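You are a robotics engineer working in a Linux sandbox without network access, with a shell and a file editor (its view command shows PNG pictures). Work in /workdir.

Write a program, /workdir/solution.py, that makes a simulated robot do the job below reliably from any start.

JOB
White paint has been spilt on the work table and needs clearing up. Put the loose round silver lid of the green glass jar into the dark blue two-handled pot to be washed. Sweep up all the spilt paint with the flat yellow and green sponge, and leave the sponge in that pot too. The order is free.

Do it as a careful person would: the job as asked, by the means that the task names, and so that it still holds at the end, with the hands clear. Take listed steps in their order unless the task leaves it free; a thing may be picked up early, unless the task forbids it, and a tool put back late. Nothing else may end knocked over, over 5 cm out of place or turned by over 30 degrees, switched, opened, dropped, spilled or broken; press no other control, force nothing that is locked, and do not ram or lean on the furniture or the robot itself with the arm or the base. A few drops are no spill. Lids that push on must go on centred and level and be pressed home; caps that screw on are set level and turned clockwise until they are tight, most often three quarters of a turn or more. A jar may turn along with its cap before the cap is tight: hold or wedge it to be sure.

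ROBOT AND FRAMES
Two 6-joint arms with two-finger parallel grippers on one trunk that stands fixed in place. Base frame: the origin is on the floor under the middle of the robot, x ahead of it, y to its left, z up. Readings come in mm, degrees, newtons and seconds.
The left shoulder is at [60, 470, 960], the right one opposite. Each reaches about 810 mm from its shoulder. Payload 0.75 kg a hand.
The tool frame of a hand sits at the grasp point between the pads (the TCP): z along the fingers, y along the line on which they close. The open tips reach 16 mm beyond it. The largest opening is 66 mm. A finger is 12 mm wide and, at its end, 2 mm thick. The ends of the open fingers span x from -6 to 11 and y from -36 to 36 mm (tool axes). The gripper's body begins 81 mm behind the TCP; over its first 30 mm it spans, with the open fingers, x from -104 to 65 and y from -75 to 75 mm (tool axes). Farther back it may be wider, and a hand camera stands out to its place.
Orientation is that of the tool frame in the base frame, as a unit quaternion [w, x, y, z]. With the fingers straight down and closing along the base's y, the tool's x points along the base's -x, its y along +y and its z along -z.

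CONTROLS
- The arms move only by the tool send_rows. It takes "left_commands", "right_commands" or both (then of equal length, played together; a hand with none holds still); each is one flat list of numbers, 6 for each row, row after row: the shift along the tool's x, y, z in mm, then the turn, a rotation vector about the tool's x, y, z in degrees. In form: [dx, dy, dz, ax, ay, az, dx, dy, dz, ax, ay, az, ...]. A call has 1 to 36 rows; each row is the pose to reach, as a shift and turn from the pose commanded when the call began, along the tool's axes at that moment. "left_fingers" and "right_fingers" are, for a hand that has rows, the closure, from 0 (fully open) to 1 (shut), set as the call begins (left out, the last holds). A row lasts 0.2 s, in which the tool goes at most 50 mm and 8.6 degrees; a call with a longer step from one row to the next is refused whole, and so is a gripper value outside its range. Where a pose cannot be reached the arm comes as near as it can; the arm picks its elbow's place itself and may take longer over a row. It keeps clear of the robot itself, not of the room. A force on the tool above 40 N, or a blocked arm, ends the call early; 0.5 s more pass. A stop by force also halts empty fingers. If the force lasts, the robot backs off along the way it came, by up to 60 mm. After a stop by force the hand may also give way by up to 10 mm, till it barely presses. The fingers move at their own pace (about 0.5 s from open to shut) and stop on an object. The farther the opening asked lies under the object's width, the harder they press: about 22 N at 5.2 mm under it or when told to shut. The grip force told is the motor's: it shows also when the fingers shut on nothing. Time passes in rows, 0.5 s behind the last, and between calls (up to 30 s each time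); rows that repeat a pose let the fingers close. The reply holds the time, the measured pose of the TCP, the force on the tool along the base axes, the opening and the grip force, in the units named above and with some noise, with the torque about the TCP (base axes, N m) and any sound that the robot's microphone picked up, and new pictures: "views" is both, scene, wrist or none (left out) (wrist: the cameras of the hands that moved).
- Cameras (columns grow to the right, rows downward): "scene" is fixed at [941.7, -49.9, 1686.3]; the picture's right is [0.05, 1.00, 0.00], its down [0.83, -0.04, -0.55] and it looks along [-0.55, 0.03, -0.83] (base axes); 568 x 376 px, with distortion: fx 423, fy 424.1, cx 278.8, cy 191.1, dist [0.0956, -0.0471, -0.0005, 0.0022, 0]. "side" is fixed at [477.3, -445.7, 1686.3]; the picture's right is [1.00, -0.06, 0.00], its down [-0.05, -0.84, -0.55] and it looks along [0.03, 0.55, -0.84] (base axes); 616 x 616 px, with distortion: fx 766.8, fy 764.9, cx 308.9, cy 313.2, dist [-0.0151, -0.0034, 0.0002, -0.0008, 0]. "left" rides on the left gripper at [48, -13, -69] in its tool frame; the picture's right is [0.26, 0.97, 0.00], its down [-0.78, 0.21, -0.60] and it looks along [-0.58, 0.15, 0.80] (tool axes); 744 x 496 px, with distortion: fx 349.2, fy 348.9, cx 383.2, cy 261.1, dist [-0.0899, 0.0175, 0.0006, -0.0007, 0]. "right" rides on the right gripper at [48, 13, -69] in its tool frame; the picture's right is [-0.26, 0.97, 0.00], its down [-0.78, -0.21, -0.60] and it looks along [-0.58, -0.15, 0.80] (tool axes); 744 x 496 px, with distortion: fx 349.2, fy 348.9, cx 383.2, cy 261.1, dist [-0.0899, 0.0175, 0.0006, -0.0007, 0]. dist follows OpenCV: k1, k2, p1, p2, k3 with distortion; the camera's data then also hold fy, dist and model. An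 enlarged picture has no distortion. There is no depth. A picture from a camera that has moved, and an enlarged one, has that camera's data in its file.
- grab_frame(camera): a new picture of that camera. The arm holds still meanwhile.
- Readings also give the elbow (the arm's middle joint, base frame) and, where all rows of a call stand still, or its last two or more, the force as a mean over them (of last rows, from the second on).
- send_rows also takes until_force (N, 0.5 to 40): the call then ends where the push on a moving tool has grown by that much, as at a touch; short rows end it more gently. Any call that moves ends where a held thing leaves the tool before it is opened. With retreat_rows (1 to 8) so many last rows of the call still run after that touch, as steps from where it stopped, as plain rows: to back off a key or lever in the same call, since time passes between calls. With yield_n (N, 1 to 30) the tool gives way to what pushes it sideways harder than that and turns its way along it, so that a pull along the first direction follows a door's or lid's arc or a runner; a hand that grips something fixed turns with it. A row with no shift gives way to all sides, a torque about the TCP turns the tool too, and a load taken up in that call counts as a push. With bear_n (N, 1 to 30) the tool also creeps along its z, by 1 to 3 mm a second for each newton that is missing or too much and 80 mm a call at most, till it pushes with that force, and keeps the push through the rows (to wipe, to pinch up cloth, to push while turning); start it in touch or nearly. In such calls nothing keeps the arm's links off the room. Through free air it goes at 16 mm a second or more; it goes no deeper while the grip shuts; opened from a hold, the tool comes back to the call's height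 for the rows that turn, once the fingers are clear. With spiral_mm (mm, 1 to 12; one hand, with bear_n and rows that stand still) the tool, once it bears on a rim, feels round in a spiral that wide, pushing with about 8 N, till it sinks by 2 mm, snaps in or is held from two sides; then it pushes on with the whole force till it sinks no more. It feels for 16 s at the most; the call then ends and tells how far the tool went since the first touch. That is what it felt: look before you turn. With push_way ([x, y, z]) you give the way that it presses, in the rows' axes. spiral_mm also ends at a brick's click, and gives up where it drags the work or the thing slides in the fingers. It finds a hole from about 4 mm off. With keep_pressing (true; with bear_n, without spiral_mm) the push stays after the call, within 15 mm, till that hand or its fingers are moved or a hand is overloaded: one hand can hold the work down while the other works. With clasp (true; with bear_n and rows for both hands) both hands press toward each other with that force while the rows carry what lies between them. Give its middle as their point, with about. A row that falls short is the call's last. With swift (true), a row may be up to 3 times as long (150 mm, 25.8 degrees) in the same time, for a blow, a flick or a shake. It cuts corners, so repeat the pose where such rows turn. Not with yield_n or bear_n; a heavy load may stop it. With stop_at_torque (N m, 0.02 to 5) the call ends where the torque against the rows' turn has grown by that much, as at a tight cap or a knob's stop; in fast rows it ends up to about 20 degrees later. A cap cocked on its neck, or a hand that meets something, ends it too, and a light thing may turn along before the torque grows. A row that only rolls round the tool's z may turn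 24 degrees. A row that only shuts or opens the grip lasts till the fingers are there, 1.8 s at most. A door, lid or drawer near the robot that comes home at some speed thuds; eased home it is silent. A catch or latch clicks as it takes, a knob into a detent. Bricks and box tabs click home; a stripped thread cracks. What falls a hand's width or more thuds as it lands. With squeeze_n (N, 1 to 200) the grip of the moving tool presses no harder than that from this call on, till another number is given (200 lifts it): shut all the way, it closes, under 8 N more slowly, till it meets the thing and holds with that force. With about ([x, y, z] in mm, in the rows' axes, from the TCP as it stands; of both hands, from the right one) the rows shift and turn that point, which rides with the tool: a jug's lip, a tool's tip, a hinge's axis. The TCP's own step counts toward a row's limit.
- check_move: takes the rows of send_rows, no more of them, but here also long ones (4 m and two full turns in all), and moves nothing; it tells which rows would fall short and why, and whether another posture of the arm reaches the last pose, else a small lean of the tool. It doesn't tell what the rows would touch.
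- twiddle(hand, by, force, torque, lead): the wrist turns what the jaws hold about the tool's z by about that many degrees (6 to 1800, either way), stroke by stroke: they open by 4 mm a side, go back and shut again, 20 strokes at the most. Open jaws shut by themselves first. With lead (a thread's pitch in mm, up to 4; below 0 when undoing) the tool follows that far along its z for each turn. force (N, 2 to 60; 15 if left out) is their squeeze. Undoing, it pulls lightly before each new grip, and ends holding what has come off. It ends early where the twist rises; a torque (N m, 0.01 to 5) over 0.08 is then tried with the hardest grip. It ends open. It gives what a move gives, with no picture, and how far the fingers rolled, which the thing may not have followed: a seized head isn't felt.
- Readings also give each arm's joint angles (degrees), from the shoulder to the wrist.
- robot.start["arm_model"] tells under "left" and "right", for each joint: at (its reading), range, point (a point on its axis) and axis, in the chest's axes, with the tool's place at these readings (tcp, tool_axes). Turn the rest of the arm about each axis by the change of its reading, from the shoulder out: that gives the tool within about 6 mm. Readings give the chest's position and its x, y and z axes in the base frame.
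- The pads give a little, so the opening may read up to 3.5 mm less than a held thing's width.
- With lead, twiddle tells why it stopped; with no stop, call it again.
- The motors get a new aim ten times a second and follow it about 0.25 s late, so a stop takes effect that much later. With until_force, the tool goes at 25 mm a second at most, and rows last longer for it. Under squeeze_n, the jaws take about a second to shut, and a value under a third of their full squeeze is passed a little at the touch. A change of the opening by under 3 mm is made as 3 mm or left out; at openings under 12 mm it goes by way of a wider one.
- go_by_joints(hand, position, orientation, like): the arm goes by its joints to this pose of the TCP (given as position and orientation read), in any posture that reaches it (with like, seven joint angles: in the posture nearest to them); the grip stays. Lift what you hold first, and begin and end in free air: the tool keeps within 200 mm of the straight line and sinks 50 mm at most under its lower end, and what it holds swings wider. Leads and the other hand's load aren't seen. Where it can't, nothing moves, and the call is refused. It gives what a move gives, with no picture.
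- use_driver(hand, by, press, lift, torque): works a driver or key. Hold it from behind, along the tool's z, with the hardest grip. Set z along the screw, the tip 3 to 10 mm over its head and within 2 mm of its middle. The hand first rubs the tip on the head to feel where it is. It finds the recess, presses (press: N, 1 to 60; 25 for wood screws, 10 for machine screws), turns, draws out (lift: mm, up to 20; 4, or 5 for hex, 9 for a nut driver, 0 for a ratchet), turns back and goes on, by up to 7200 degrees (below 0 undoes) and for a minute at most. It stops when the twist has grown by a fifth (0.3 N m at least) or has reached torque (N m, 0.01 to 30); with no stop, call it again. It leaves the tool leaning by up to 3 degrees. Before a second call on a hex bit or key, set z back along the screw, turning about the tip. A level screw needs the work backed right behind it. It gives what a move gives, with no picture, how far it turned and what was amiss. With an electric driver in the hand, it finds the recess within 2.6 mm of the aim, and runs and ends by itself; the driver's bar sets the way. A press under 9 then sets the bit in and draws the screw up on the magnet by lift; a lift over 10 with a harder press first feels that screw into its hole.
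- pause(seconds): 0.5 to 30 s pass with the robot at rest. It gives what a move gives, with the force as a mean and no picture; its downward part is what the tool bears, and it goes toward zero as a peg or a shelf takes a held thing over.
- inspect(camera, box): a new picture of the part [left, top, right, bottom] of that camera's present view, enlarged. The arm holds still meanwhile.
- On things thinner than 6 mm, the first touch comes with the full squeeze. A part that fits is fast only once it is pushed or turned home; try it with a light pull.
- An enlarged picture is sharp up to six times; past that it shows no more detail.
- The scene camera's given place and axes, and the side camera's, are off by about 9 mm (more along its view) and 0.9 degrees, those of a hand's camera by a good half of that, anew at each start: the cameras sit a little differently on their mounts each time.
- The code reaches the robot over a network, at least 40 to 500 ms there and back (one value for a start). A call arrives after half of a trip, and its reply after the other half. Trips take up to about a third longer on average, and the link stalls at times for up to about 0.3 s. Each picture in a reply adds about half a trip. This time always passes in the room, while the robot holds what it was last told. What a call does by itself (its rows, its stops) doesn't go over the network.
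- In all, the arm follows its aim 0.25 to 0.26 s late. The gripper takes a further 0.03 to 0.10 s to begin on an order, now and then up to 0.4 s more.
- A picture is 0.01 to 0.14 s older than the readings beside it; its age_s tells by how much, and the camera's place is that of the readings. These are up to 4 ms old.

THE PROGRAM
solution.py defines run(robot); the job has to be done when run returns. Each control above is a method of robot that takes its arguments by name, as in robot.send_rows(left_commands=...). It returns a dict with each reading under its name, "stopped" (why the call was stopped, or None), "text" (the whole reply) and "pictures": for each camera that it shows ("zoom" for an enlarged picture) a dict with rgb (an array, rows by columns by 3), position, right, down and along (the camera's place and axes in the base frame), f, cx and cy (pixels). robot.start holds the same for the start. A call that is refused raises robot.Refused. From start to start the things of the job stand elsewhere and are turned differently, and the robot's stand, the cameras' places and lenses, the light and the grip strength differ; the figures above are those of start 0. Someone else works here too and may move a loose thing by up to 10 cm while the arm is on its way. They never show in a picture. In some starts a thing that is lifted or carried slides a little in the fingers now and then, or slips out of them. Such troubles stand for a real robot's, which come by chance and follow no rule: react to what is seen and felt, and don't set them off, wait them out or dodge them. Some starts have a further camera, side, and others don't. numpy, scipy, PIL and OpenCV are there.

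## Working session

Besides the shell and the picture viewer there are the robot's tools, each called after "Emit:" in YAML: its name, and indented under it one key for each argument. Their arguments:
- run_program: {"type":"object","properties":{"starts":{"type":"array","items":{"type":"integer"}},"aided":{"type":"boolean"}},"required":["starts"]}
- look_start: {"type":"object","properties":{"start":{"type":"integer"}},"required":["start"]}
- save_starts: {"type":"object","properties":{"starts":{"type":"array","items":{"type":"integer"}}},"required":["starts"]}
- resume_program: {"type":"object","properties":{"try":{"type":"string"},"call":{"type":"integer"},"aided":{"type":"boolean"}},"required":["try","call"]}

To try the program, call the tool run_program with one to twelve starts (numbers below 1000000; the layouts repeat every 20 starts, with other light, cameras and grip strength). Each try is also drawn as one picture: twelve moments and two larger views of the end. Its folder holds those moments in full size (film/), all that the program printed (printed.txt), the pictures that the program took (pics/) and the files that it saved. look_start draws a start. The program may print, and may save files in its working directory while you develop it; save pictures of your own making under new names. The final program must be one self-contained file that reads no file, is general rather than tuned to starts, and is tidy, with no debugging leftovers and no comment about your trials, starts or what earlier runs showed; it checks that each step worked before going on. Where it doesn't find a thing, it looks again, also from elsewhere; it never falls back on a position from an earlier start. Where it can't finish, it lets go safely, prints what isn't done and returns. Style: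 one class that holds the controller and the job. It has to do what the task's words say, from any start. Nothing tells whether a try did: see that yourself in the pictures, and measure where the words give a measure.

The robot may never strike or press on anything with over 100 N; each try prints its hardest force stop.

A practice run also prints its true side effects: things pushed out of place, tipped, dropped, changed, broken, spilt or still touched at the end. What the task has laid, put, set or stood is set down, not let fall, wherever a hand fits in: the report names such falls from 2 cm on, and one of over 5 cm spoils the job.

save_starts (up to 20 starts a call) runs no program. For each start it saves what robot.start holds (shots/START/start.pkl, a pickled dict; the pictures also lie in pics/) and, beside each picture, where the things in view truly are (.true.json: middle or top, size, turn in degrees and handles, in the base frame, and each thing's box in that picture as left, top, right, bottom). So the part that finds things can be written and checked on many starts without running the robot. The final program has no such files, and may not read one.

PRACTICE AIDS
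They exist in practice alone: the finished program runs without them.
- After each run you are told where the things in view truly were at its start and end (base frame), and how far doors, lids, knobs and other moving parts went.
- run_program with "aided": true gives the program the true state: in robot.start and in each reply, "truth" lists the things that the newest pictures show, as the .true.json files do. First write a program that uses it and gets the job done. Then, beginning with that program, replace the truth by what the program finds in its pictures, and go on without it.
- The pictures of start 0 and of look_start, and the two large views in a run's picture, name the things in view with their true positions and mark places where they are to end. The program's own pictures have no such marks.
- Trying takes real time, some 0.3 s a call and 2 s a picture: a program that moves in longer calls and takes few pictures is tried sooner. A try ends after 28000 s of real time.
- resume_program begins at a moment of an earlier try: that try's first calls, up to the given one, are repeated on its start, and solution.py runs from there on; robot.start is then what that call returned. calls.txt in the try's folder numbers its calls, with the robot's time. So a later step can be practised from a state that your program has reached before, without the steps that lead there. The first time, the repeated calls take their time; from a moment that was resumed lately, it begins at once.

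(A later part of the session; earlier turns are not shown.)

View /workdir/view/a.png

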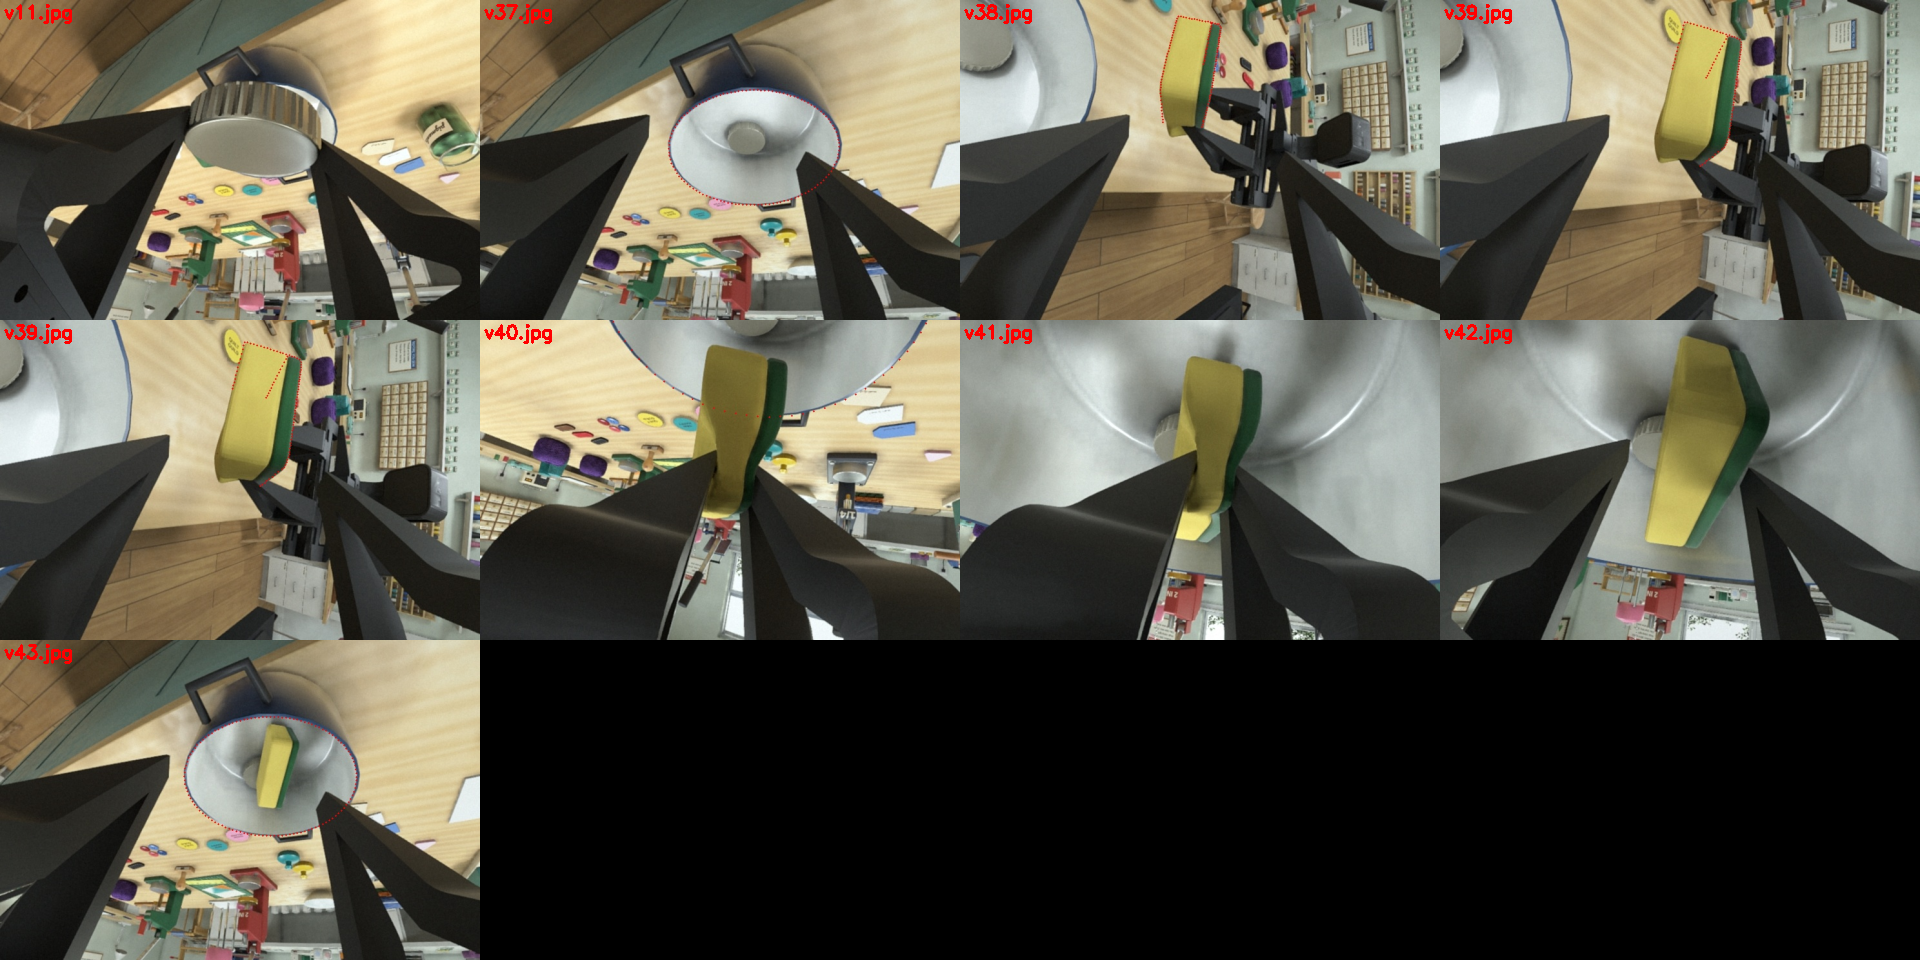

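```bash
cd /workdir; cat mk.sh; wc -l src/*; cat src/a_head.py src/a2_const.py src/b_ctl.py
```

```text
#!/bin/bash
# mk.sh extra-files... : builds solution.py
cd /workdir; cat src/a_head.py src/a2_const.py src/[b-z]_*.py "$@" > solution.py; python3 -m py_compile solution.py
   21 src/a2_const.py
  210 src/a_head.py
  135 src/b_ctl.py
  235 src/c_see.py
  117 src/d_plan.py
  114 src/e_sponge.py
   29 src/f_lid.py
  115 src/g_pot.py
   68 src/h_job.py
    4 src/z_run.py
 1048 total
"""Sweeps up the spilt paint with the sponge, then puts sponge and jar lid into the pot.

Lengths are in mm and angles in degrees. A pose is a 4 x 4 matrix in the robot's base frame.
"""
from itertools import chain, product
from types import SimpleNamespace

import cv2
import numpy as np
from scipy.ndimage import gaussian_filter1d
from scipy.optimize import differential_evolution, least_squares
from scipy.spatial.transform import Rotation

# The arms.
SHOULDER = {'left': np.array([60., 470, 960]), 'right': np.array([60., -470, 960])}
UPPER_ARM, FOREARM, HAND_LENGTH, ELBOW_BEND = 305.94, 300., 199.75, 11.31
EASY_REACH, FULL_REACH = 572., 586.  # from shoulder to wrist
NEAR_ENOUGH = 648.  # from the left shoulder to the pot's middle, for the fingers to reach its floor
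OPEN = 66.
FINGERTIPS = np.array([3., 0, 16])
# Per joint: how far it gives (degrees per N m), and how far its aim must lead it either way.
GIVE = np.array([.2, .385, .22, .8, .35, 0])
LEAD_FORTH = np.array([.1, .85, .33, .08, .15, 0])
LEAD_BACK = -np.array([.1, 1.45, .42, .08, .15, 0])

# The things.
TABLE, TABLE_FRONT, WORK_BACK = 860., 535., 765.
POT_FLOOR, POT_RIM, POT_INNER, POT_OUTER = TABLE + 5, TABLE + 100, 91., 94.5
HANDLE_REACH, HANDLE_HALF_WIDTH, HANDLE_HEIGHT = 132., 30., TABLE + 88
LID_RADIUS, LID_FLAT, LID_HEIGHT = 29., 27.5, 15.
JAR_RADIUS, JAR_FILL, JAR_TOP = 34., TABLE + 66, TABLE + 108
SPONGE = np.array([47.5, 32.5, 16.])  # half of its length, width and thickness


def shift(x=0., y=0., z=0.):
    pose = np.eye(4)
    pose[:3, 3] = x, y, z
    return pose


def spin(x=0., y=0., z=0.):
    """The turn by a rotation vector."""
    pose = np.eye(4)
    pose[:3, :3] = cv2.Rodrigues(np.radians([x, y, z]))[0]
    return pose


def pointing(heading, tilt, lean=0., roll=0.):
    """A hand that points down, its fingers tilted forward by tilt and sideways by lean."""
    return spin(z=heading) @ spin(y=-tilt) @ spin(x=lean) @ np.diag([-1., 1, -1, 1]) @ spin(z=roll)


def nudged(pose, change):
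    """The pose shifted by change[:3] and turned on the spot by change[3:], in base axes."""
    return shift(*(pose[:3, 3] + change[:3])) @ spin(*change[3:]) @ shift(*-pose[:3, 3]) @ pose


def step_between(start, end):
    """Shift and rotation vector from one pose to another, in the axes of the first."""
    step = np.linalg.solve(start, end)
    return np.r_[step[:3, 3], Rotation.from_matrix(step[:3, :3]).as_rotvec(degrees=True)]


def place(pose, points):
    return points @ pose[:3, :3].T + pose[:3, 3]


def bearing(vector):
    return np.degrees(np.arctan2(vector[1], vector[0]))


def arm_frames(hand, joints):
    """The frames of the six joints, and of the tool after them."""
    waist = shift(*SHOULDER[hand]) @ spin(z=joints[0])
    upper = waist @ spin(y=joints[1] + ELBOW_BEND)
    elbow = upper @ shift(z=UPPER_ARM) @ spin(y=joints[2] - ELBOW_BEND)
    forearm = elbow @ shift(z=FOREARM) @ spin(z=joints[3])
    wrist = forearm @ spin(y=joints[4])
    flange = wrist @ spin(z=joints[5])
    return waist, upper, elbow, forearm, wrist, flange, flange @ shift(z=HAND_LENGTH)


def to_wrist(hand, pose):
    return pose[:3, 3] - HAND_LENGTH * pose[:3, 2] - SHOULDER[hand]


def hoisted(hand, pose, height):
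    """The pose swung up round the shoulder by about that height, which takes no more reach."""
    x, y, _ = pose[:3, 3] - SHOULDER[hand]
    swing = spin(*np.degrees(height / (x * x + y * y)) * np.array([y, -x, 0]))
    return shift(*SHOULDER[hand]) @ swing @ shift(*-SHOULDER[hand]) @ pose


def line_between(start, end, count):
    """That many poses on the straight way, the end included."""
    return [start @ shift(*part[:3]) @ spin(*part[3:])
            for part in np.linspace(0, step_between(start, end), count + 1)[1:]]


def arm_joints(hand, pose):
    """The joint angles for a tool pose, with the elbow up."""
    wrist = to_wrist(hand, pose)
    span = min(np.linalg.norm(wrist), UPPER_ARM + FOREARM - 1e-6)
    slope = np.arctan2(np.hypot(*wrist[:2]), wrist[2])
    excess = UPPER_ARM ** 2 - FOREARM ** 2
    upper = np.degrees(slope - np.arccos((span ** 2 + excess) / (2 * UPPER_ARM * span)))
    fore = np.degrees(slope + np.arccos((span ** 2 - excess) / (2 * FOREARM * span)))
    rest = (spin(z=bearing(wrist)) @ spin(y=fore))[:3, :3].T @ pose[:3, :3]
    return np.array([bearing(wrist), upper - ELBOW_BEND, fore - upper + ELBOW_BEND, bearing(rest[:, 2]),
                     np.degrees(np.arccos(np.clip(rest[2, 2], -1, 1))), bearing(rest[2, :2] * [-1, 1])])


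def rounded(length, width, radius, z, count=5):
    """Points round a level rectangle with round corners, given by its half sides."""
    points = []
    for quarter, signs in enumerate(((1, 1), (-1, 1), (-1, -1), (1, -1))):
        angles = np.radians(90 * quarter + np.linspace(0, 90, count))
        corner = np.multiply(signs, (length - radius, width - radius))
        points.append(np.c_[corner + radius * np.c_[np.cos(angles), np.sin(angles)], np.full(count, z)])
    return np.vstack(points)


def circle(radius, z=0.):
    return rounded(radius, radius, radius, z, 13)


def wire_frame(*sections):
    """Points along the edges of a body with rectangular sections (z, x0, x1, y0, y1)."""
    rings = [np.array([[x0, y0, z], [x1, y0, z], [x1, y1, z], [x0, y1, z]], float)
             for z, x0, x1, y0, y1 in sections]
    edges = [edge for ring in rings for edge in zip(ring, np.roll(ring, 1, 0))]
    edges += [edge for rings_pair in zip(rings, rings[1:]) for edge in zip(*rings_pair)]
    return np.vstack([np.linspace(a, b, int(np.linalg.norm(a - b) / 5) + 2) for a, b in edges])


def hand_shape(hand, opening=OPEN):
    """Points on a hand's fingers and body, in its tool frame."""
    finger = FINGER + [0, opening / 2, 0]
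    points = np.vstack([finger, finger * [1, -1, 1], LEFT_HAND_BODY])
    return points if hand == 'left' else points * [1, -1, 1]


def finger_edges():
    """Points on the open fingers' outline as their camera sees it, and the outline's directions there."""
    points, directions = [], []
    for side in (1, -1):
        mirror = np.array([1., side, 1])
        for corner, way, length, sense in (((7.6, 35, 16), (.2, .43, -1), 20, -1),
                                           ((7.6, 32.93, 16), (-1, 0, 0), 8, 1),
                                           ((-2.15, 32.93, 16), (-.356, .098, -1), 28, 1)):
            for distance in np.linspace(2, length, 8):
                points.append((corner + distance * np.array(way)) * mirror)
                directions.append(way * mirror * side * sense)
    return np.array(points), np.array(directions)


def project(view, points):
    """The pixels of points given in the camera's own frame."""
    flat = points[..., :2] / np.maximum(points[..., 2:], 1.)
    x, y = flat[..., 0], flat[..., 1]
    r2 = np.minimum(x * x + y * y, 2.)
    k1, k2, p1, p2, k3 = view.distortion
    gain = 1 + r2 * (k1 + r2 * (k2 + r2 * k3))
    return view.centre + view.focus * np.stack([x * gain + 2 * p1 * x * y + p2 * (r2 + 2 * x * x),
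                                                y * gain + p1 * (r2 + 2 * y * y) + 2 * p2 * x * y], -1)


def sample(image, pixels):
    """The image's values at a table of pixels, NaN outside it."""
    return cv2.remap(image, pixels.astype(np.float32), None, cv2.INTER_LINEAR,
                     borderMode=cv2.BORDER_CONSTANT, borderValue=(np.nan,) * 4)


def steepest_fall(image, pixels, normals, reach):
    """Where near each pixel the image falls most steeply along the normal, and how steeply."""
    offsets = np.arange(-reach - 2, reach + 2.01, .5)
    profiles = sample(image, pixels[:, None] + normals[:, None] * offsets[:, None])
    falls = -2 * np.nan_to_num(gaussian_filter1d(profiles, 1.5, axis=1, order=1, mode='nearest'))
    best = np.argmax(falls[:, 3:-3], 1) + 3
    before, peak, after = (falls[np.arange(len(best)), best + k] for k in (-1, 0, 1))
    between = np.clip((before - after) / np.minimum(before - 2 * peak + after, -1e-9), -1, 1)
    return pixels + normals * (offsets[best] + between / 4)[:, None], peak


def silhouette(points, pixels):
    """Evenly spread points on the outline of a convex body, with outward normals in the picture."""
    starts = cv2.convexHull(pixels.astype(np.float32), returnPoints=False)[:, 0]
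    ends = np.roll(starts, -1)
    sides = pixels[ends] - pixels[starts]
    lengths = np.linalg.norm(sides, axis=1)
    passed = np.r_[0, np.cumsum(lengths)]
    marks = (np.arange(120) + .5) / 120 * passed[-1]
    k = np.searchsorted(passed, marks) - 1
    shares = ((marks - passed[k]) / lengths[k])[:, None]
    return (points[starts[k]] * (1 - shares) + points[ends[k]] * shares,
            sides[k][:, ::-1] * [1, -1] / lengths[k, None])


def ramp(values, zero, one):
    return np.clip((values - zero) / (one - zero), 0, 1)


def mean_over(image, stencil):
    """The mean of the known values under a stencil at each place; NaN where most are unknown."""
    kernel = stencil.astype(np.float32) / stencil.sum()
    total, known = (cv2.filter2D(part.astype(np.float32), -1, kernel, borderType=cv2.BORDER_CONSTANT)
                    for part in (np.nan_to_num(image), np.isfinite(image)))
    return total / np.where(known > .45, known, np.nan)


FINGER = wire_frame((16, -2, 8, 0, 2), (-30, -19, 22, 4, 25), (-50, -27, 28, 6, 28),
                    (-58, -21, 21, 7, 28), (-80, -21, 21, 7, 28))
LEFT_HAND_BODY = np.vstack([  # the rail, the camera and its stalk, the box opposite, the wrist
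    wire_frame((-80, -21, 21, -76, 76), (-105, -21, 21, -76, 76)),
    wire_frame((-68, 46, 66, -26, -4), (-90, 46, 66, -26, -4)),
    wire_frame((-84, 21, 46, -16, -2), (-92, 21, 46, -16, -2)),
    wire_frame((-91, -98, -92, -23, 23), (-110, -105, -52, -23, 23), (-135, -72, -24, -23, 23)),
    wire_frame((-105, -24, 24, -21, 21), (-200, -28, 28, -28, 28))])
LID_BODY = np.vstack([circle(LID_RADIUS), circle(LID_RADIUS, -LID_HEIGHT)])
SPONGE_PAD = np.vstack([rounded(47.5, 32.2, 8, 9), rounded(47.5, 32.2, 8, 14.7), rounded(46.2, 30.9, 6.7, 16)])
SPONGE_BODY = np.vstack([SPONGE_PAD, rounded(47.2, 32.6, 9.2, 9), rounded(47.2, 32.6, 9.2, -15)])
HANDLE_PROBES = np.vstack([  # outside the bent rod, on it and inside it
    np.vstack([np.linspace((inward, -22, 0), (inward, 22, 0), 12)]
              + [np.linspace((10, side * (27 - inward), 0), (26, side * (29 - inward), 0), 6) for side in (1, -1)])
    for inward in (-10, 0, 10)])
HANDOVER = shift(595, -50, 1035) @ spin(z=78) @ spin(y=-45)  # a pose of the sponge that suits both arms
CELL = 2.
GRID = np.dstack(np.mgrid[TABLE_FRONT - 35:WORK_BACK + 50:CELL, -560:560:CELL])
STENCIL = np.dstack(np.mgrid[-110:111:CELL, -110:111:CELL])


class PaintCleaner:
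    """The arms' controller, the cameras' eyes and the job.

    A step that fails raises RuntimeError with the reason.
    """

    def __init__(self, robot):
        self.robot = robot
        self.reading = robot.start
        # Per hand: what its readings are off by (as for nudged), and its camera in the tool frame.
        self.bias = {hand: np.zeros(6) for hand in SHOULDER}
        self.stated_mount = {
            hand: np.linalg.solve(self.read_pose(hand), self.stated_camera(robot.start['pictures'][hand]))
            for hand in SHOULDER}
        self.mount = dict(self.stated_mount)
        self.finger_pictures = {hand: [] for hand in SHOULDER}
        self.wood_colours = {hand: [] for hand in SHOULDER}
        self.holding = {hand: None for hand in SHOULDER}
        self.pot = None
        self.jar = None
        self.pot_home = None
        self.lid_in_pot = None
        self.paint = None

    # ---- Moving

    def read_pose(self, hand):
        pose = shift(*self.reading[hand + '_position'])
        w, x, y, z = self.reading[hand + '_orientation']
        pose[:3, :3] = Rotation.from_quat([x, y, z, w]).as_matrix()
        return pose

    def pose(self, hand):
        """Where the hand truly is, as far as the pictures have shown."""
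        return nudged(self.read_pose(hand), self.bias[hand])

    def reach(self, hand, pose):
        return np.linalg.norm(to_wrist(hand, nudged(pose, -self.bias[hand])))

    def within_reach(self, hand, pose):
        """The pose, drawn in where it would all but straighten the elbow."""
        outward = to_wrist(hand, pose)
        return shift(*outward / np.linalg.norm(outward) * min(0., FULL_REACH + 4 - self.reach(hand, pose))) @ pose

    def strain(self, hand, joints):
        """How far each joint's aim lies from its reading, reckoned from the load on the motors."""
        *frames, _ = arm_frames(hand, joints)
        force = np.array(self.reading[hand + '_wrist_force'])
        wrist = frames[-1][:3, 3]
        torques = [frame[:3, axis] @ (np.cross(wrist - frame[:3, 3], force) / 1000
                                      + self.reading[hand + '_torque'])
                   for frame, axis in zip(frames, (2, 1, 1, 2, 1, 2))]
        return -GIVE * torques

    def rows_along(self, hand, poses):
        """One row for each of these poses, with each joint's aim leading it through its friction."""
        settled = arm_joints(hand, self.read_pose(hand))
        strain = self.strain(hand, settled)
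        commanded = arm_frames(hand, settled + strain)[-1]
        lead = np.clip(strain, LEAD_BACK, LEAD_FORTH)
        track = [settled] + [arm_joints(hand, nudged(pose, -self.bias[hand])) for pose in poses]
        rows = []
        for joints, ahead in zip(track, track[1:] + track[-1:]):
            moving = np.abs(ahead - settled) > .1
            lead = np.where(moving, np.where(ahead > settled, LEAD_FORTH, LEAD_BACK), lead)
            settled = np.where(moving, ahead, settled)
            rows.append(step_between(commanded, arm_frames(hand, joints + lead)[-1]))
        count = int(max(np.linalg.norm(rows[0][:3]) / 45, np.linalg.norm(rows[0][3:]) / 8)) + 1
        return [*np.linspace(0, rows[0], count + 1)[1:-1], *rows]

    def send(self, hand, rows, closure=None, **options):
        """Plays rows, and tells whether they ran to their end."""
        options[hand + '_commands'] = np.ravel(rows).astype(float).tolist()
        if closure is not None:
            options[hand + '_fingers'] = float(closure)
        self.reading = self.robot.send_rows(**options)
        stopped = self.reading['stopped']
        # A soft load can seem to leave the hand, and a stretched arm reads its own friction as force.
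        harmless = stopped and ('left the tool' in stopped or self.reach(hand, self.pose(hand)) > EASY_REACH)
        if stopped and not harmless:
            raise RuntimeError(stopped)
        return not stopped

    def move(self, hand, *goals, pace=22.):
        """Goes through the goals in straight lines, at pace mm a row, and minds what the hand holds."""
        poses = [self.pose(hand)]
        for goal in goals:
            step = step_between(poses[-1], goal)
            count = int(max(np.linalg.norm(step[:3]) / pace, np.linalg.norm(step[3:]) / min(5, pace / 2))) + 1
            poses += line_between(poses[-1], goal, count)
        poses = [self.within_reach(hand, pose) for pose in poses[1:]]
        for _ in range(len(poses) // 10 + 4):
            batch = poses[:30]
            rows = self.rows_along(hand, batch)
            began = self.pose(hand)
            complete = self.send(hand, rows + rows[-1:] * 2)
            self.check_hold(hand)
            if complete:
                poses = poses[len(batch):]
            else:
                gaps = [np.linalg.norm(step_between(self.pose(hand), pose)) for pose in [began] + batch]
                poses = poses[min(np.argmin(np.round(np.array(gaps) / pace)), len(poses) - 1):]
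            if not poses:
                return
        raise RuntimeError(f'the {hand} arm keeps stopping')

    def lift(self, hand, height, pace=12.):
        self.move(hand, hoisted(hand, self.pose(hand), height), pace=pace)

    def set_fingers(self, hand, opening):
        for _ in range(3):
            if self.send(hand, np.zeros((4, 6)), 1 - opening / OPEN):
                return

    def grips_something(self, hand):
        return self.reading[hand + '_grip_width'] > 3 and self.reading[hand + '_finger_force'] > 1.5

    def take_on(self, hand, name, body, pose):
        """Notes what the hand now holds, and where in its tool frame."""
        self.holding[hand] = SimpleNamespace(name=name, body=body, pose=pose)

    def load(self, hand, scale=1.):
        """The points of what the hand holds, in its tool frame: a list of one body or of none."""
        thing = self.holding[hand]
        return [place(thing.pose, thing.body * scale)] if thing else []

    def check_hold(self, hand):
        if self.holding[hand] and not self.grips_something(hand):
            thing, self.holding[hand] = self.holding[hand], None
            raise RuntimeError(f'the {thing.name} slipped out of the {hand} hand')

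    def let_go(self, hand, opening=OPEN):
        self.holding[hand] = None
        self.set_fingers(hand, opening)
```

```bash
cd /workdir; cat src/c_see.py
```

```text
    # ---- Seeing

    @staticmethod
    def stated_camera(picture):
        camera = shift(*picture['position'])
        axes = np.array([picture['right'], picture['down'], picture['along']]).T
        camera[:3, :3] = Rotation.from_matrix(axes).as_matrix()
        return camera

    def make_view(self, picture, hand=None):
        """A picture with its camera's data and maps (0 to 1) of the colours that the things have."""
        rgb = cv2.GaussianBlur(picture['rgb'].astype(np.float32), (0, 0), .7)
        view = SimpleNamespace(
            hand=hand, rgb=rgb, anchor=self.read_pose(hand) if hand else self.stated_camera(picture),
            focus=np.array([picture['f'], picture.get('fy', picture['f'])]),
            centre=np.array([picture['cx'], picture['cy']]), distortion=picture.get('dist', np.zeros(5)))
        blind = np.zeros(rgb.shape[:2], np.float32)
        if hand:
            finger = FINGER[FINGER[:, 2] > -60] + [0, self.reading[hand + '_grip_width'] / 2, 0]
            for points in (finger, finger * [1, -1, 1], *self.load(hand, 1.15)):
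                hull = cv2.convexHull(project(view, place(np.linalg.inv(self.mount[hand]), points)).astype(np.int32))
                cv2.fillConvexPoly(blind, hull, np.nan)
                cv2.polylines(blind, [hull], True, np.nan, 9)
        red, green, blue = np.moveaxis(rgb + 10, 2, 0) + blind
        coolness = np.log(blue / red)
        wood_cool, wood_red = self.wood_colour(view, coolness, red)
        view.blue, view.coolness = blue, coolness
        view.green = ramp((green - np.maximum(red, blue)) / green, -.05, .2)
        view.vivid = ramp((green - blue) / green, .3, .55)
        grey = ramp(coolness - wood_cool, .03, .23) * ramp(coolness, .4, .2) * ramp(view.green, .75, .35)
        view.white = grey * ramp(red / wood_red, .35, .6)
        view.silver = grey * ramp(red / wood_red, .2, .35) * ramp(red, 262, 250)
        return view

    def wood_colour(self, view, coolness, red):
        """The table's coolness and red as a camera sees them; for a hand's, over its first pictures."""
        colours = self.wood_colours.get(view.hand, [])
        if len(colours) < 3:
            cool, red = (self.from_above(view, image, TABLE).ravel() for image in (coolness, red))
            wooden = (cool < -.1) & (cool > -.8) & (red > 90)
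            exposed = wooden & (red < 260)
            colours.append((np.median(cool[exposed]) if exposed.sum() > 50 else -.35,
                            np.median(red[wooden]) if wooden.sum() > 50 else 220.))
        return np.median(colours, 0)

    def look(self, hand):
        self.send(hand, np.zeros((1, 6)), views='wrist')
        self.check_hold(hand)
        return self.make_view(self.reading['pictures'][hand], hand)

    def fixed_views(self):
        for camera in ('scene', 'side'):
            if camera in self.robot.start['pictures']:
                yield self.make_view(self.robot.grab_frame(camera=camera)['pictures'][camera])

    def camera(self, view, bias=None):
        if not view.hand:
            return view.anchor
        return nudged(view.anchor, self.bias[view.hand] if bias is None else bias) @ self.mount[view.hand]

    def pixels(self, view, points, bias=None):
        return project(view, place(np.linalg.inv(self.camera(view, bias)), points))

    def from_above(self, view, image, height):
        """The image as a map of the work area at that height, with cells as in GRID."""
        return sample(image, self.pixels(view, np.dstack([GRID, np.full(GRID.shape[:2], height)])))

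    def calibrate(self, view):
        """Finds how a hand's camera sits on its mount, from the outline of the open fingers."""
        self.finger_pictures[view.hand].append(view.rgb.mean(2))
        darkness = -np.max(self.finger_pictures[view.hand], 0)
        stated = self.stated_mount[view.hand]
        points, directions = finger_edges()

        def seen(change, points):
            return project(view, place(np.linalg.inv(nudged(stated, change)), points))

        def normals(change):
            along = seen(change, points + .1 * directions) - seen(change, points)
            return along[:, ::-1] * [-1, 1] / np.linalg.norm(along, axis=1)[:, None]

        shifts = np.mgrid[-18:18.1:1.2, -18:18.1:1.2, -20:20.1:2].reshape(3, -1).T
        change = np.zeros(6)
        outlines, across = seen(change, points - shifts[:, None]), 4 * normals(change)
        smooth = cv2.GaussianBlur(np.maximum(darkness, -130), (0, 0), 2)
        contrast = np.nan_to_num(sample(smooth, outlines - across) - sample(smooth, outlines + across))
        change[:3] = shifts[np.argmax(contrast.mean(1))]
        for reach in (8, 4, 2):
            outward = normals(change)
            edges, strength = steepest_fall(darkness, seen(change, points), outward, reach)
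            change = least_squares(
                lambda c: np.r_[((seen(c, points) - edges) * outward).sum(1) * (strength > 8) / .4,
                                c[:3] / 6, c[3:] / .35], change, loss='soft_l1').x
        self.mount[view.hand] = nudged(stated, change)

    def fit(self, view, pose, outlines, doubt, bias_doubt=0., reach=30):
        """Lays a thing's outlines on the edges in a view.

        Each outline is a convex body, a map that is high inside it, and a test for its usable points.
        The doubts say how far the pose and the hand's bias may be off. Returns the pose, the bias and
        the share of the outlines that lies on edges.
        """
        bias = self.bias.get(view.hand, np.zeros(6))
        scale = np.r_[doubt, bias_doubt * np.array([0, 0, 3, 1, 1, 0])]
        free = np.flatnonzero(scale)

        def state(guess):
            change = np.zeros(12)
            change[free] = guess * scale[free]
            return nudged(pose, change[:6]), bias + change[6:]

        def seen(guess, points):
            thing, hand_bias = state(guess)
            return self.pixels(view, place(thing, points), hand_bias)

        def before_lens(body):
            x, y, z = place(np.linalg.solve(self.camera(view), pose), body).T
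            return body[z > .55 * np.hypot(x, y)]

        outlines = [(before_lens(body), image, usable) for body, image, usable in outlines]
        if any(len(body) < 5 for body, _, _ in outlines):
            return pose, bias, 0.
        guess = np.zeros(len(free))
        for width in [reach] + [width for width in (30, 20, 12, 6, 3, 2) if width <= reach]:
            found, sought = [], 0
            for body, image, usable in outlines:
                points, normals = silhouette(body, seen(guess, body))
                edges, strength = steepest_fall(image, seen(guess, points), normals, width)
                wanted = usable(points) if usable else np.ones(len(points), bool)
                in_sight = np.isfinite(sample(image, seen(guess, points)[None])[0])
                sought += max(np.sum(wanted & in_sight), .4 * wanted.sum())
                found.append(np.c_[points, normals, edges][wanted & (strength > .07)])
            points, normals, edges = np.split(np.vstack(found), [3, 5], axis=1)

            def misses(guess):
                return ((seen(guess, points) - edges) * normals).sum(1) / 1.5

            guess = least_squares(lambda g: np.r_[misses(g), g], guess, f_scale=max(1., width / 10),
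                                  loss='soft_l1' if width > 20 else 'cauchy').x
        return *state(guess), np.sum(np.abs(misses(guess)) < 1) / max(sought, 1)

    def best_match(self, image, shapes, allowed):
        """The place and number of the shape that best covers a patch of a map, and how well (0 to 1).

        A shape is a function that tells how far points lie outside it.
        """
        best = (None, None, 0.)
        for number, outside in enumerate(shapes):
            distance = outside(STENCIL)
            score = mean_over(image, distance < -4) - mean_over(image, (distance > 4) & (distance < 14))
            score = np.where(allowed, np.nan_to_num(score), 0)
            cell = np.unravel_index(np.argmax(score), score.shape)
            if score[cell] > best[2]:
                best = (GRID[cell], number, score[cell])
        return best

    def spot_disc(self, view, image, radius, height, allowed):
        """Roughly where a level disc of that map's colour lies, or None."""
        centre, _, score = self.best_match(self.from_above(view, image, height),
                                           [lambda points: np.linalg.norm(points, axis=-1) - radius], allowed)
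        return shift(*centre, height) if score > .35 else None

    def from_pot(self):
        return np.linalg.norm(GRID - self.pot[:2, 3], axis=-1)

    def spot_pot(self, view):
        return self.spot_disc(view, view.white, POT_INNER, POT_RIM, np.abs(GRID[..., 1]) < 300)

    def turned_to_handle(self, view, pot):
        """The pot's pose with its near handle, a thin dark rod, on its -x side; None if none shows."""
        poses = [shift(*pot[:3, 3]) @ spin(z=heading) for heading in range(-110, 50, 2)]
        points = np.array([[place(pose, HANDLE_PROBES + (error - HANDLE_REACH, 0, HANDLE_HEIGHT - POT_RIM))
                            for error in range(-8, 9, 2)] for pose in poses])
        brightness = sample(view.blue, self.pixels(view, points.reshape(len(poses), -1, 3)))
        outside, rod, inside = np.split(np.log(brightness).reshape(points.shape[:3]), 3, axis=2)
        scores = np.nan_to_num(np.clip(np.minimum(outside, inside) - rod, 0, .5)).mean(2).max(1)
        return poses[np.argmax(scores)] if scores.max() > .2 else None

    def spot_jar(self, view, lid):
        near = np.linalg.norm(GRID - lid[:2, 3], axis=-1) < 220
        return self.spot_disc(view, view.green, JAR_RADIUS - 4, JAR_FILL, near)

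    def spot_lid(self, view):
        allowed = (self.from_pot() > POT_OUTER + 15) & (GRID[..., 1] > self.pot[1, 3] - 60)
        return self.spot_disc(view, view.silver, LID_FLAT, TABLE + LID_HEIGHT, allowed & (GRID[..., 0] < WORK_BACK))

    def spot_sponge(self, view):
        headings = np.arange(-50, 130, 10)
        shapes = [lambda points, heading=heading: (np.abs(points @ spin(z=heading)[:2, :2]) - SPONGE[:2]).max(-1)
                  for heading in headings]
        centre, number, score = self.best_match(
            self.from_above(view, view.green, TABLE + 2 * SPONGE[2]), shapes,
            (GRID[..., 0] < WORK_BACK) & (GRID[..., 1] < self.pot[1, 3] + 60))
        return shift(*centre, TABLE + SPONGE[2]) @ spin(z=headings[number]) if score > .45 else None

    def fit_pot(self, view, pot, doubt=25., bias_doubt=1., reach=40):
        rim = (circle(POT_INNER + 2), view.white, lambda points: np.linalg.norm(points, axis=1) > POT_INNER + 1)
        return self.fit(view, pot, [rim], [doubt, doubt, 0, 0, 0, 0], bias_doubt, reach)

    def fit_lid(self, view, lid, doubt=20., bias_doubt=1., reach=30):
        return self.fit(view, lid, [(circle(LID_FLAT), view.silver, None)], [doubt, doubt, 0, 0, 0, 0],
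                        bias_doubt, reach)

    def fit_sponge(self, view, sponge, doubt=20., bias_doubt=1., reach=30):
        outlines = [(SPONGE_PAD, view.green, None), (SPONGE_BODY, view.vivid, lambda points: points[:, 2] < 9.01)]
        return self.fit(view, sponge, outlines, [doubt, doubt, 0, 0, 0, doubt / 2], bias_doubt, reach)


    def fit_free_end(self, view, sponge):
        """Fits the half of the sponge that stands out of the other hand, starting from its yellow patch."""
        foam = self.pixels(view, place(sponge, SPONGE_BODY[SPONGE_BODY[:, 2] < 9.01]))
        expected = cv2.moments(cv2.convexHull(foam.astype(np.float32)))
        middle = np.array([expected['m10'], expected['m01']]) / expected['m00']
        _, _, stats, centres = cv2.connectedComponentsWithStats((view.vivid > .4).astype(np.uint8))
        weights = stats[1:, cv2.CC_STAT_AREA] * (np.linalg.norm(centres[1:] - middle, axis=1) < 130)
        if weights.max(initial=0) < expected['m00'] / 4:
            return sponge, self.bias[view.hand], 0.
        camera = self.camera(view)
        offset = (centres[1 + np.argmax(weights)] - middle) / view.focus * np.linalg.solve(camera, sponge)[2, 3]
        outlines = [(SPONGE_PAD, view.green, lambda points: points[:, 0] > 0),
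                    (SPONGE_BODY, view.vivid, lambda points: (points[:, 0] > 0) & (points[:, 2] < 9.01))]
        return self.fit(view, shift(*camera[:3, :2] @ offset) @ sponge, outlines, [6, 6, 6, 4, 4, 4], reach=20)

    def paint_in(self, view):
        """A map as in GRID: 1 at the edges of wet paint and at its drops, 0 on bare wood, else NaN."""
        clutter = ((view.green > .5) | (view.vivid > .5) | (view.blue < 45)).astype(np.uint8)
        pot = place(self.pot, np.vstack([circle(POT_OUTER + 6), circle(POT_OUTER, TABLE - POT_RIM)]))
        cv2.fillConvexPoly(clutter, cv2.convexHull(self.pixels(view, pot).astype(np.int32)), 1)
        contrasts = [cv2.GaussianBlur(image, (0, 0), 1) - cv2.GaussianBlur(image, (29, 29), 6)
                     for image in (np.where(clutter, np.nan, view.coolness), np.log(view.blue))]
        contrast = np.minimum(*contrasts)
        self.dbg = contrast
        paint = cv2.dilate((contrast > .06).astype(np.float32), np.ones((5, 5))) + 0 * contrast
        work_area = (GRID[..., 0] > TABLE_FRONT + 15) & (GRID[..., 0] < WORK_BACK - 15)
        return np.where(work_area, np.round(self.from_above(view, paint, TABLE)), np.nan)
```

```bash
cd /workdir; cat src/d_plan.py src/e_sponge.py
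```

```text
    # ---- Planning

    def shape(self, hand, opening=OPEN):
        """Points on a hand and on what it holds, in its tool frame."""
        return np.vstack([hand_shape(hand, opening), *self.load(hand)])

    def rest_pose(self, hand):
        """Clear of the work, and over the table in case a load slips."""
        side = np.sign(SHOULDER[hand][1])
        return shift(575, 300 * side, JAR_TOP + 85) @ pointing(-20 * side, 35)

    def clearance(self, points):
        """How far points stay from the pot with its handles, and from the jar; below 0 inside them."""
        x, y, z = place(np.linalg.inv(self.pot), points).T
        bodies = [(np.hypot(x, y) - POT_OUTER, z),
                  (np.abs(x) - HANDLE_REACH - 4, np.abs(y) - HANDLE_HALF_WIDTH - 10,
                   np.abs(points[:, 2] - HANDLE_HEIGHT) - 5)]
        if self.jar is not None:
            bodies.append((np.linalg.norm(points[:, :2] - self.jar[:2, 3], axis=1) - JAR_RADIUS - 10,
                           points[:, 2] - JAR_TOP))
        return min((np.linalg.norm(np.maximum(excess, 0), axis=0) + np.minimum(np.max(excess, 0), 0)).min()
                   for excess in bodies)

    def stretch(self, hand, poses):
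        """A cost for poses at the end of the arm's reach."""
        reach = max(self.reach(hand, pose) for pose in poses)
        return max(0, reach - EASY_REACH) / 2 + max(0, reach - FULL_REACH) * 5

    def awkwardness(self, hand, poses, room=12.):
        """How many mm these poses lack in reach, and in room round the open hand."""
        shape = hand_shape(hand)
        points = np.vstack([place(pose, shape) for pose in poses])
        body = points[np.tile(shape[:, 2] < -20, len(poses))]
        return (self.stretch(hand, poses) + max(0, room - self.clearance(points))
                + max(0, TABLE + room - body[:, 2].min()))

    def vantage(self, hand, target, distance):
        """A pose from which the hand's camera has the target in the clear part of its picture."""
        heading = bearing(target - SHOULDER[hand])
        poses = [shift(*target) @ pointing(heading, slant) @ shift(z=-distance) @ spin(y=16)
                 @ shift(*-self.mount[hand][:3, 3]) for slant in range(24, 76, 2)]
        return min(poses, key=lambda pose: self.awkwardness(hand, [pose], 25.))

    def travel(self, hand, goal):
        """Goes to a pose in free air, over the pot and the jar where they are in the way."""
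        start = self.pose(hand)
        shape = self.shape(hand)
        room = min(15, *(self.clearance(place(pose, shape)) - 1 for pose in (start, goal)))
        for height in range(int(TABLE), int(JAR_TOP) + 200, 20):
            way = [hoisted(hand, pose, max(0, height - pose[2, 3])) for pose in (start, goal)]
            if all(self.clearance(place(pose, shape)) >= room for pose in line_between(*way, 15)):
                break
        self.move(hand, *way, goal)

    # ---- Finding

    def look_at(self, hand, target, distance):
        self.travel(hand, self.vantage(hand, np.array(target), distance))
        view = self.look(hand)
        if len(self.finger_pictures[hand]) < 3 and self.reading[hand + '_grip_width'] > OPEN - 1:
            self.calibrate(view)
            view = self.make_view(self.reading['pictures'][hand], hand)
        return view

    def settle_on(self, view, rough, fit, **doubts):
        """A thing's exact pose in a view, or None. A good fit also corrects the hand's bias."""
        if rough is None:
            return None
        pose, bias, share = fit(view, rough, **doubts)
        if share < .6 or np.abs(bias).max() > 12:
            return None
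        self.bias[view.hand] = bias
        return pose

    def views_beside_pot(self, hand):
        """Views of the table on that hand's side of the pot, from one viewpoint after another."""
        side = np.sign(SHOULDER[hand][1])
        for x, y in ((630, 220), (640, 330), (700, 170), (590, 130)):
            yield self.look_at(hand, (x, 30 + side * y, TABLE), 300.)
        yield from self.fixed_views()

    def locate(self, hand, name, spot, fit):
        """Looks for a thing until a close view confirms it."""
        for view in self.views_beside_pot(hand):
            rough = spot(view)
            if rough is None:
                continue
            if hand == 'left':
                self.note_jar(view, rough)
            view = self.look_at(hand, rough[:3, 3], 200.)
            pose = self.settle_on(view, spot(view), fit)
            if pose is not None:
                return pose
        raise RuntimeError(f'the {name} is not to be seen')

    def note_jar(self, view, lid):
        jar = self.spot_jar(view, lid)
        if jar is not None:
            self.jar = jar

    def find_pot(self, hand='left'):
        """Finds the pot with a hand's camera, and its handles where they show."""
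        guesses = chain([self.pot] * (self.pot is not None), map(self.spot_pot, self.fixed_views()))
        heading = None if self.pot is None else bearing(self.pot[:2, 0])
        for rough in (guess for guess in guesses if guess is not None):
            self.pot = shift(*rough[:3, 3]) @ spin(z=heading or 0)
            for distance in (200., 270.):
                aim = self.pot[:3, 3]
                view = self.look_at(hand, aim - (100, 0, 0), distance)
                pot = self.settle_on(view, self.spot_pot(view), self.fit_pot, bias_doubt=2.)
                if pot is None:
                    continue
                turned = self.turned_to_handle(view, pot)
                self.pot = pot @ spin(z=heading or 0) if turned is None else turned
                if np.linalg.norm(pot[:3, 3] - aim) < 45 and (turned is not None or heading is not None):
                    return view
        raise RuntimeError('the pot with its handles is not to be seen')

    # ---- The sponge and the paint

    def pick_sponge(self):
        """Takes the sponge across its width, which is all but the full opening: one finger goes first."""
        hand = 'right'
        sponge = self.locate(hand, 'sponge', self.spot_sponge, self.fit_sponge)

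        def grasp(way, depth, inward=0., lean=0., back=0.):
            """The hand with its first fingertip so deep below the top and so far into the sponge's side."""
            turn, tilt, least_lean = way
            return (sponge @ spin(z=turn) @ shift(-24 - back, inward - SPONGE[1], SPONGE[2] - depth)
                    @ spin(x=max(lean, least_lean)) @ pointing(0, tilt) @ shift(*[0, OPEN / 2, 0] - FINGERTIPS))

        def look_again(doubt):
            fitted = self.settle_on(self.look(hand), sponge, self.fit_sponge, doubt=doubt, bias_doubt=doubt / 20,
                                    reach=12 if doubt < 10 else 30)
            if fitted is None or np.linalg.norm(fitted[:3, 3] - sponge[:3, 3]) > 15:
                raise RuntimeError('the sponge is not where it was')
            return fitted

        way = min(product((0, 180), range(24, 60, 2), (0, 4, 7)), key=lambda way: (
            self.awkwardness(hand, [grasp(way, 21), grasp(way, -5, -5, 14)], 8.) + way[1] / 4 + way[2] / 2))
        self.travel(hand, grasp(way, -25, -5, 14, 10))
        sponge = look_again(15.)
        self.move(hand, grasp(way, -8, -5, 14), grasp(way, 7, -5, 14), pace=8.)
        sponge = look_again(5.)
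        self.move(hand, grasp(way, 7, 3, 14), pace=4.)
        sponge = look_again(5.)
        self.move(hand, *[grasp(way, 7, step / 2, 14 - 3.5 * step) for step in range(1, 5)], pace=8.)
        sponge = look_again(5.)
        self.move(hand, grasp(way, 21), pace=5.)
        sponge = look_again(5.)
        held = np.linalg.solve(self.pose(hand), sponge)
        self.set_fingers(hand, 36.)
        if not self.grips_something(hand):
            raise RuntimeError('the fingers missed the sponge')
        self.take_on(hand, 'sponge', SPONGE_BODY, shift(y=-held[1, 3]) @ held)
        self.lift(hand, 30)

    def sponge_at(self, x, y, gap):
        """The right hand's pose with its sponge level, that far over this place on the table."""
        held = self.holding['right'].pose
        forward = spin(z=0 if held[2, 0] > 0 else 180)
        return shift(x, y, TABLE + SPONGE[2] + gap) @ forward @ np.linalg.inv(held)

    def find_paint(self):
        for view in self.views_beside_pot('right'):
            paint = GRID[(self.paint_in(view) == 1) & (GRID[..., 1] < self.pot[1, 3])]
            if len(paint) > 40:
                return paint
        raise RuntimeError('the paint is not to be seen')

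    def wipe(self, paint):
        """Strokes from both sides toward the paint's middle, lane by lane, so that none is pushed outward."""
        (front, right), (back, left) = paint.min(0), paint.max(0)
        lanes = int((back - front) / 85) + 1
        for x in np.linspace(front, back, 2 * lanes + 1)[1::2]:
            middle = (left + right) / 2
            clear = next((y for y in np.arange(left + 25, right - 60, -5)
                          if self.clearance(place(self.sponge_at(x, y, 0), self.shape('right'))) > 5), None)
            if clear is None:
                raise RuntimeError('the pot stands in the way of the sponge')
            strokes = [(clear, middle - 20), (right - 25, middle + 10), (middle + 25, middle - 10)]
            self.travel('right', self.sponge_at(x, clear, 25))
            self.move('right', *[self.sponge_at(x, min(y, clear), gap) for start, end in strokes
                                 for y, gap in ((start, 20), (start, -8), (end, -8), (end, 20))], pace=12.)

    def paint_left(self, distance):
        """The drops that the left hand's camera finds round the wiped area, with the sponge out of the way."""
        low, high = self.paint.min(0) - (50, 90), self.paint.max(0) + (50, 90)
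        self.travel('right', self.sponge_at(595, low[1] - 80, 20))
        view = self.look_at('left', (*(low + high) / 2, TABLE), distance)
        corners = self.pixels(view, np.array([(x, y, TABLE) for x, y in product(*zip(low, high))]))
        size = view.rgb.shape[1::-1]
        box = np.clip([corners.min(0), corners.max(0)], 0, size).astype(int).ravel().tolist()
        zoom = self.make_view(self.robot.inspect(camera='left', box=box)['pictures']['zoom'], 'left')
        bias = self.bias['left']
        self.find_pot()
        self.bias['left'] = bias
        paint = self.paint_in(zoom)
        wiped = np.all((GRID > self.paint.min(0)) & (GRID < self.paint.max(0)), axis=-1)
        say('paint cover %.2f' % np.isfinite(paint[wiped]).mean(), np.sum(paint == 1))
        if np.isfinite(paint[wiped]).mean() < .7:
            raise RuntimeError('the wiped area is hidden')
        return GRID[(paint == 1) & np.all((GRID > low) & (GRID < high), axis=-1)]

    def hand_over(self):
        """Passes the sponge to the left hand, which reaches deeper into the pot, and which takes it by its faces."""
        held = self.holding['right'].pose
        if held[2, 0] < 0:
            held = held @ spin(z=180)
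        self.travel('right', HANDOVER @ np.linalg.inv(held))
        sponge = self.pose('right') @ held

        def grasp(back=0.):
            return sponge @ shift(26, 10) @ spin(x=-90) @ pointing(180, 40) @ shift(*-FINGERTIPS) @ shift(z=-back)

        self.travel('left', grasp(80))
        for back in (40, 0):
            sponge, _, share = self.fit_free_end(self.look('left'), sponge)
            if share < .5:
                raise RuntimeError('the sponge is not clearly seen in the right hand')
            self.move('left', grasp(back + 30), grasp(back), pace=10.)
        taken = np.linalg.solve(self.pose('left'), sponge)
        self.set_fingers('left', 10.)
        if not self.grips_something('left'):
            self.let_go('left')
            self.move('left', grasp(80), pace=10.)
            raise RuntimeError('the left hand missed the sponge')
        self.take_on('left', 'sponge', SPONGE_BODY, shift(y=-taken[1, 3]) @ taken)
        self.let_go('right')
        self.move('right', self.pose('right') @ shift(z=-70), pace=10.)
        self.move('right', self.rest_pose('right'))
```

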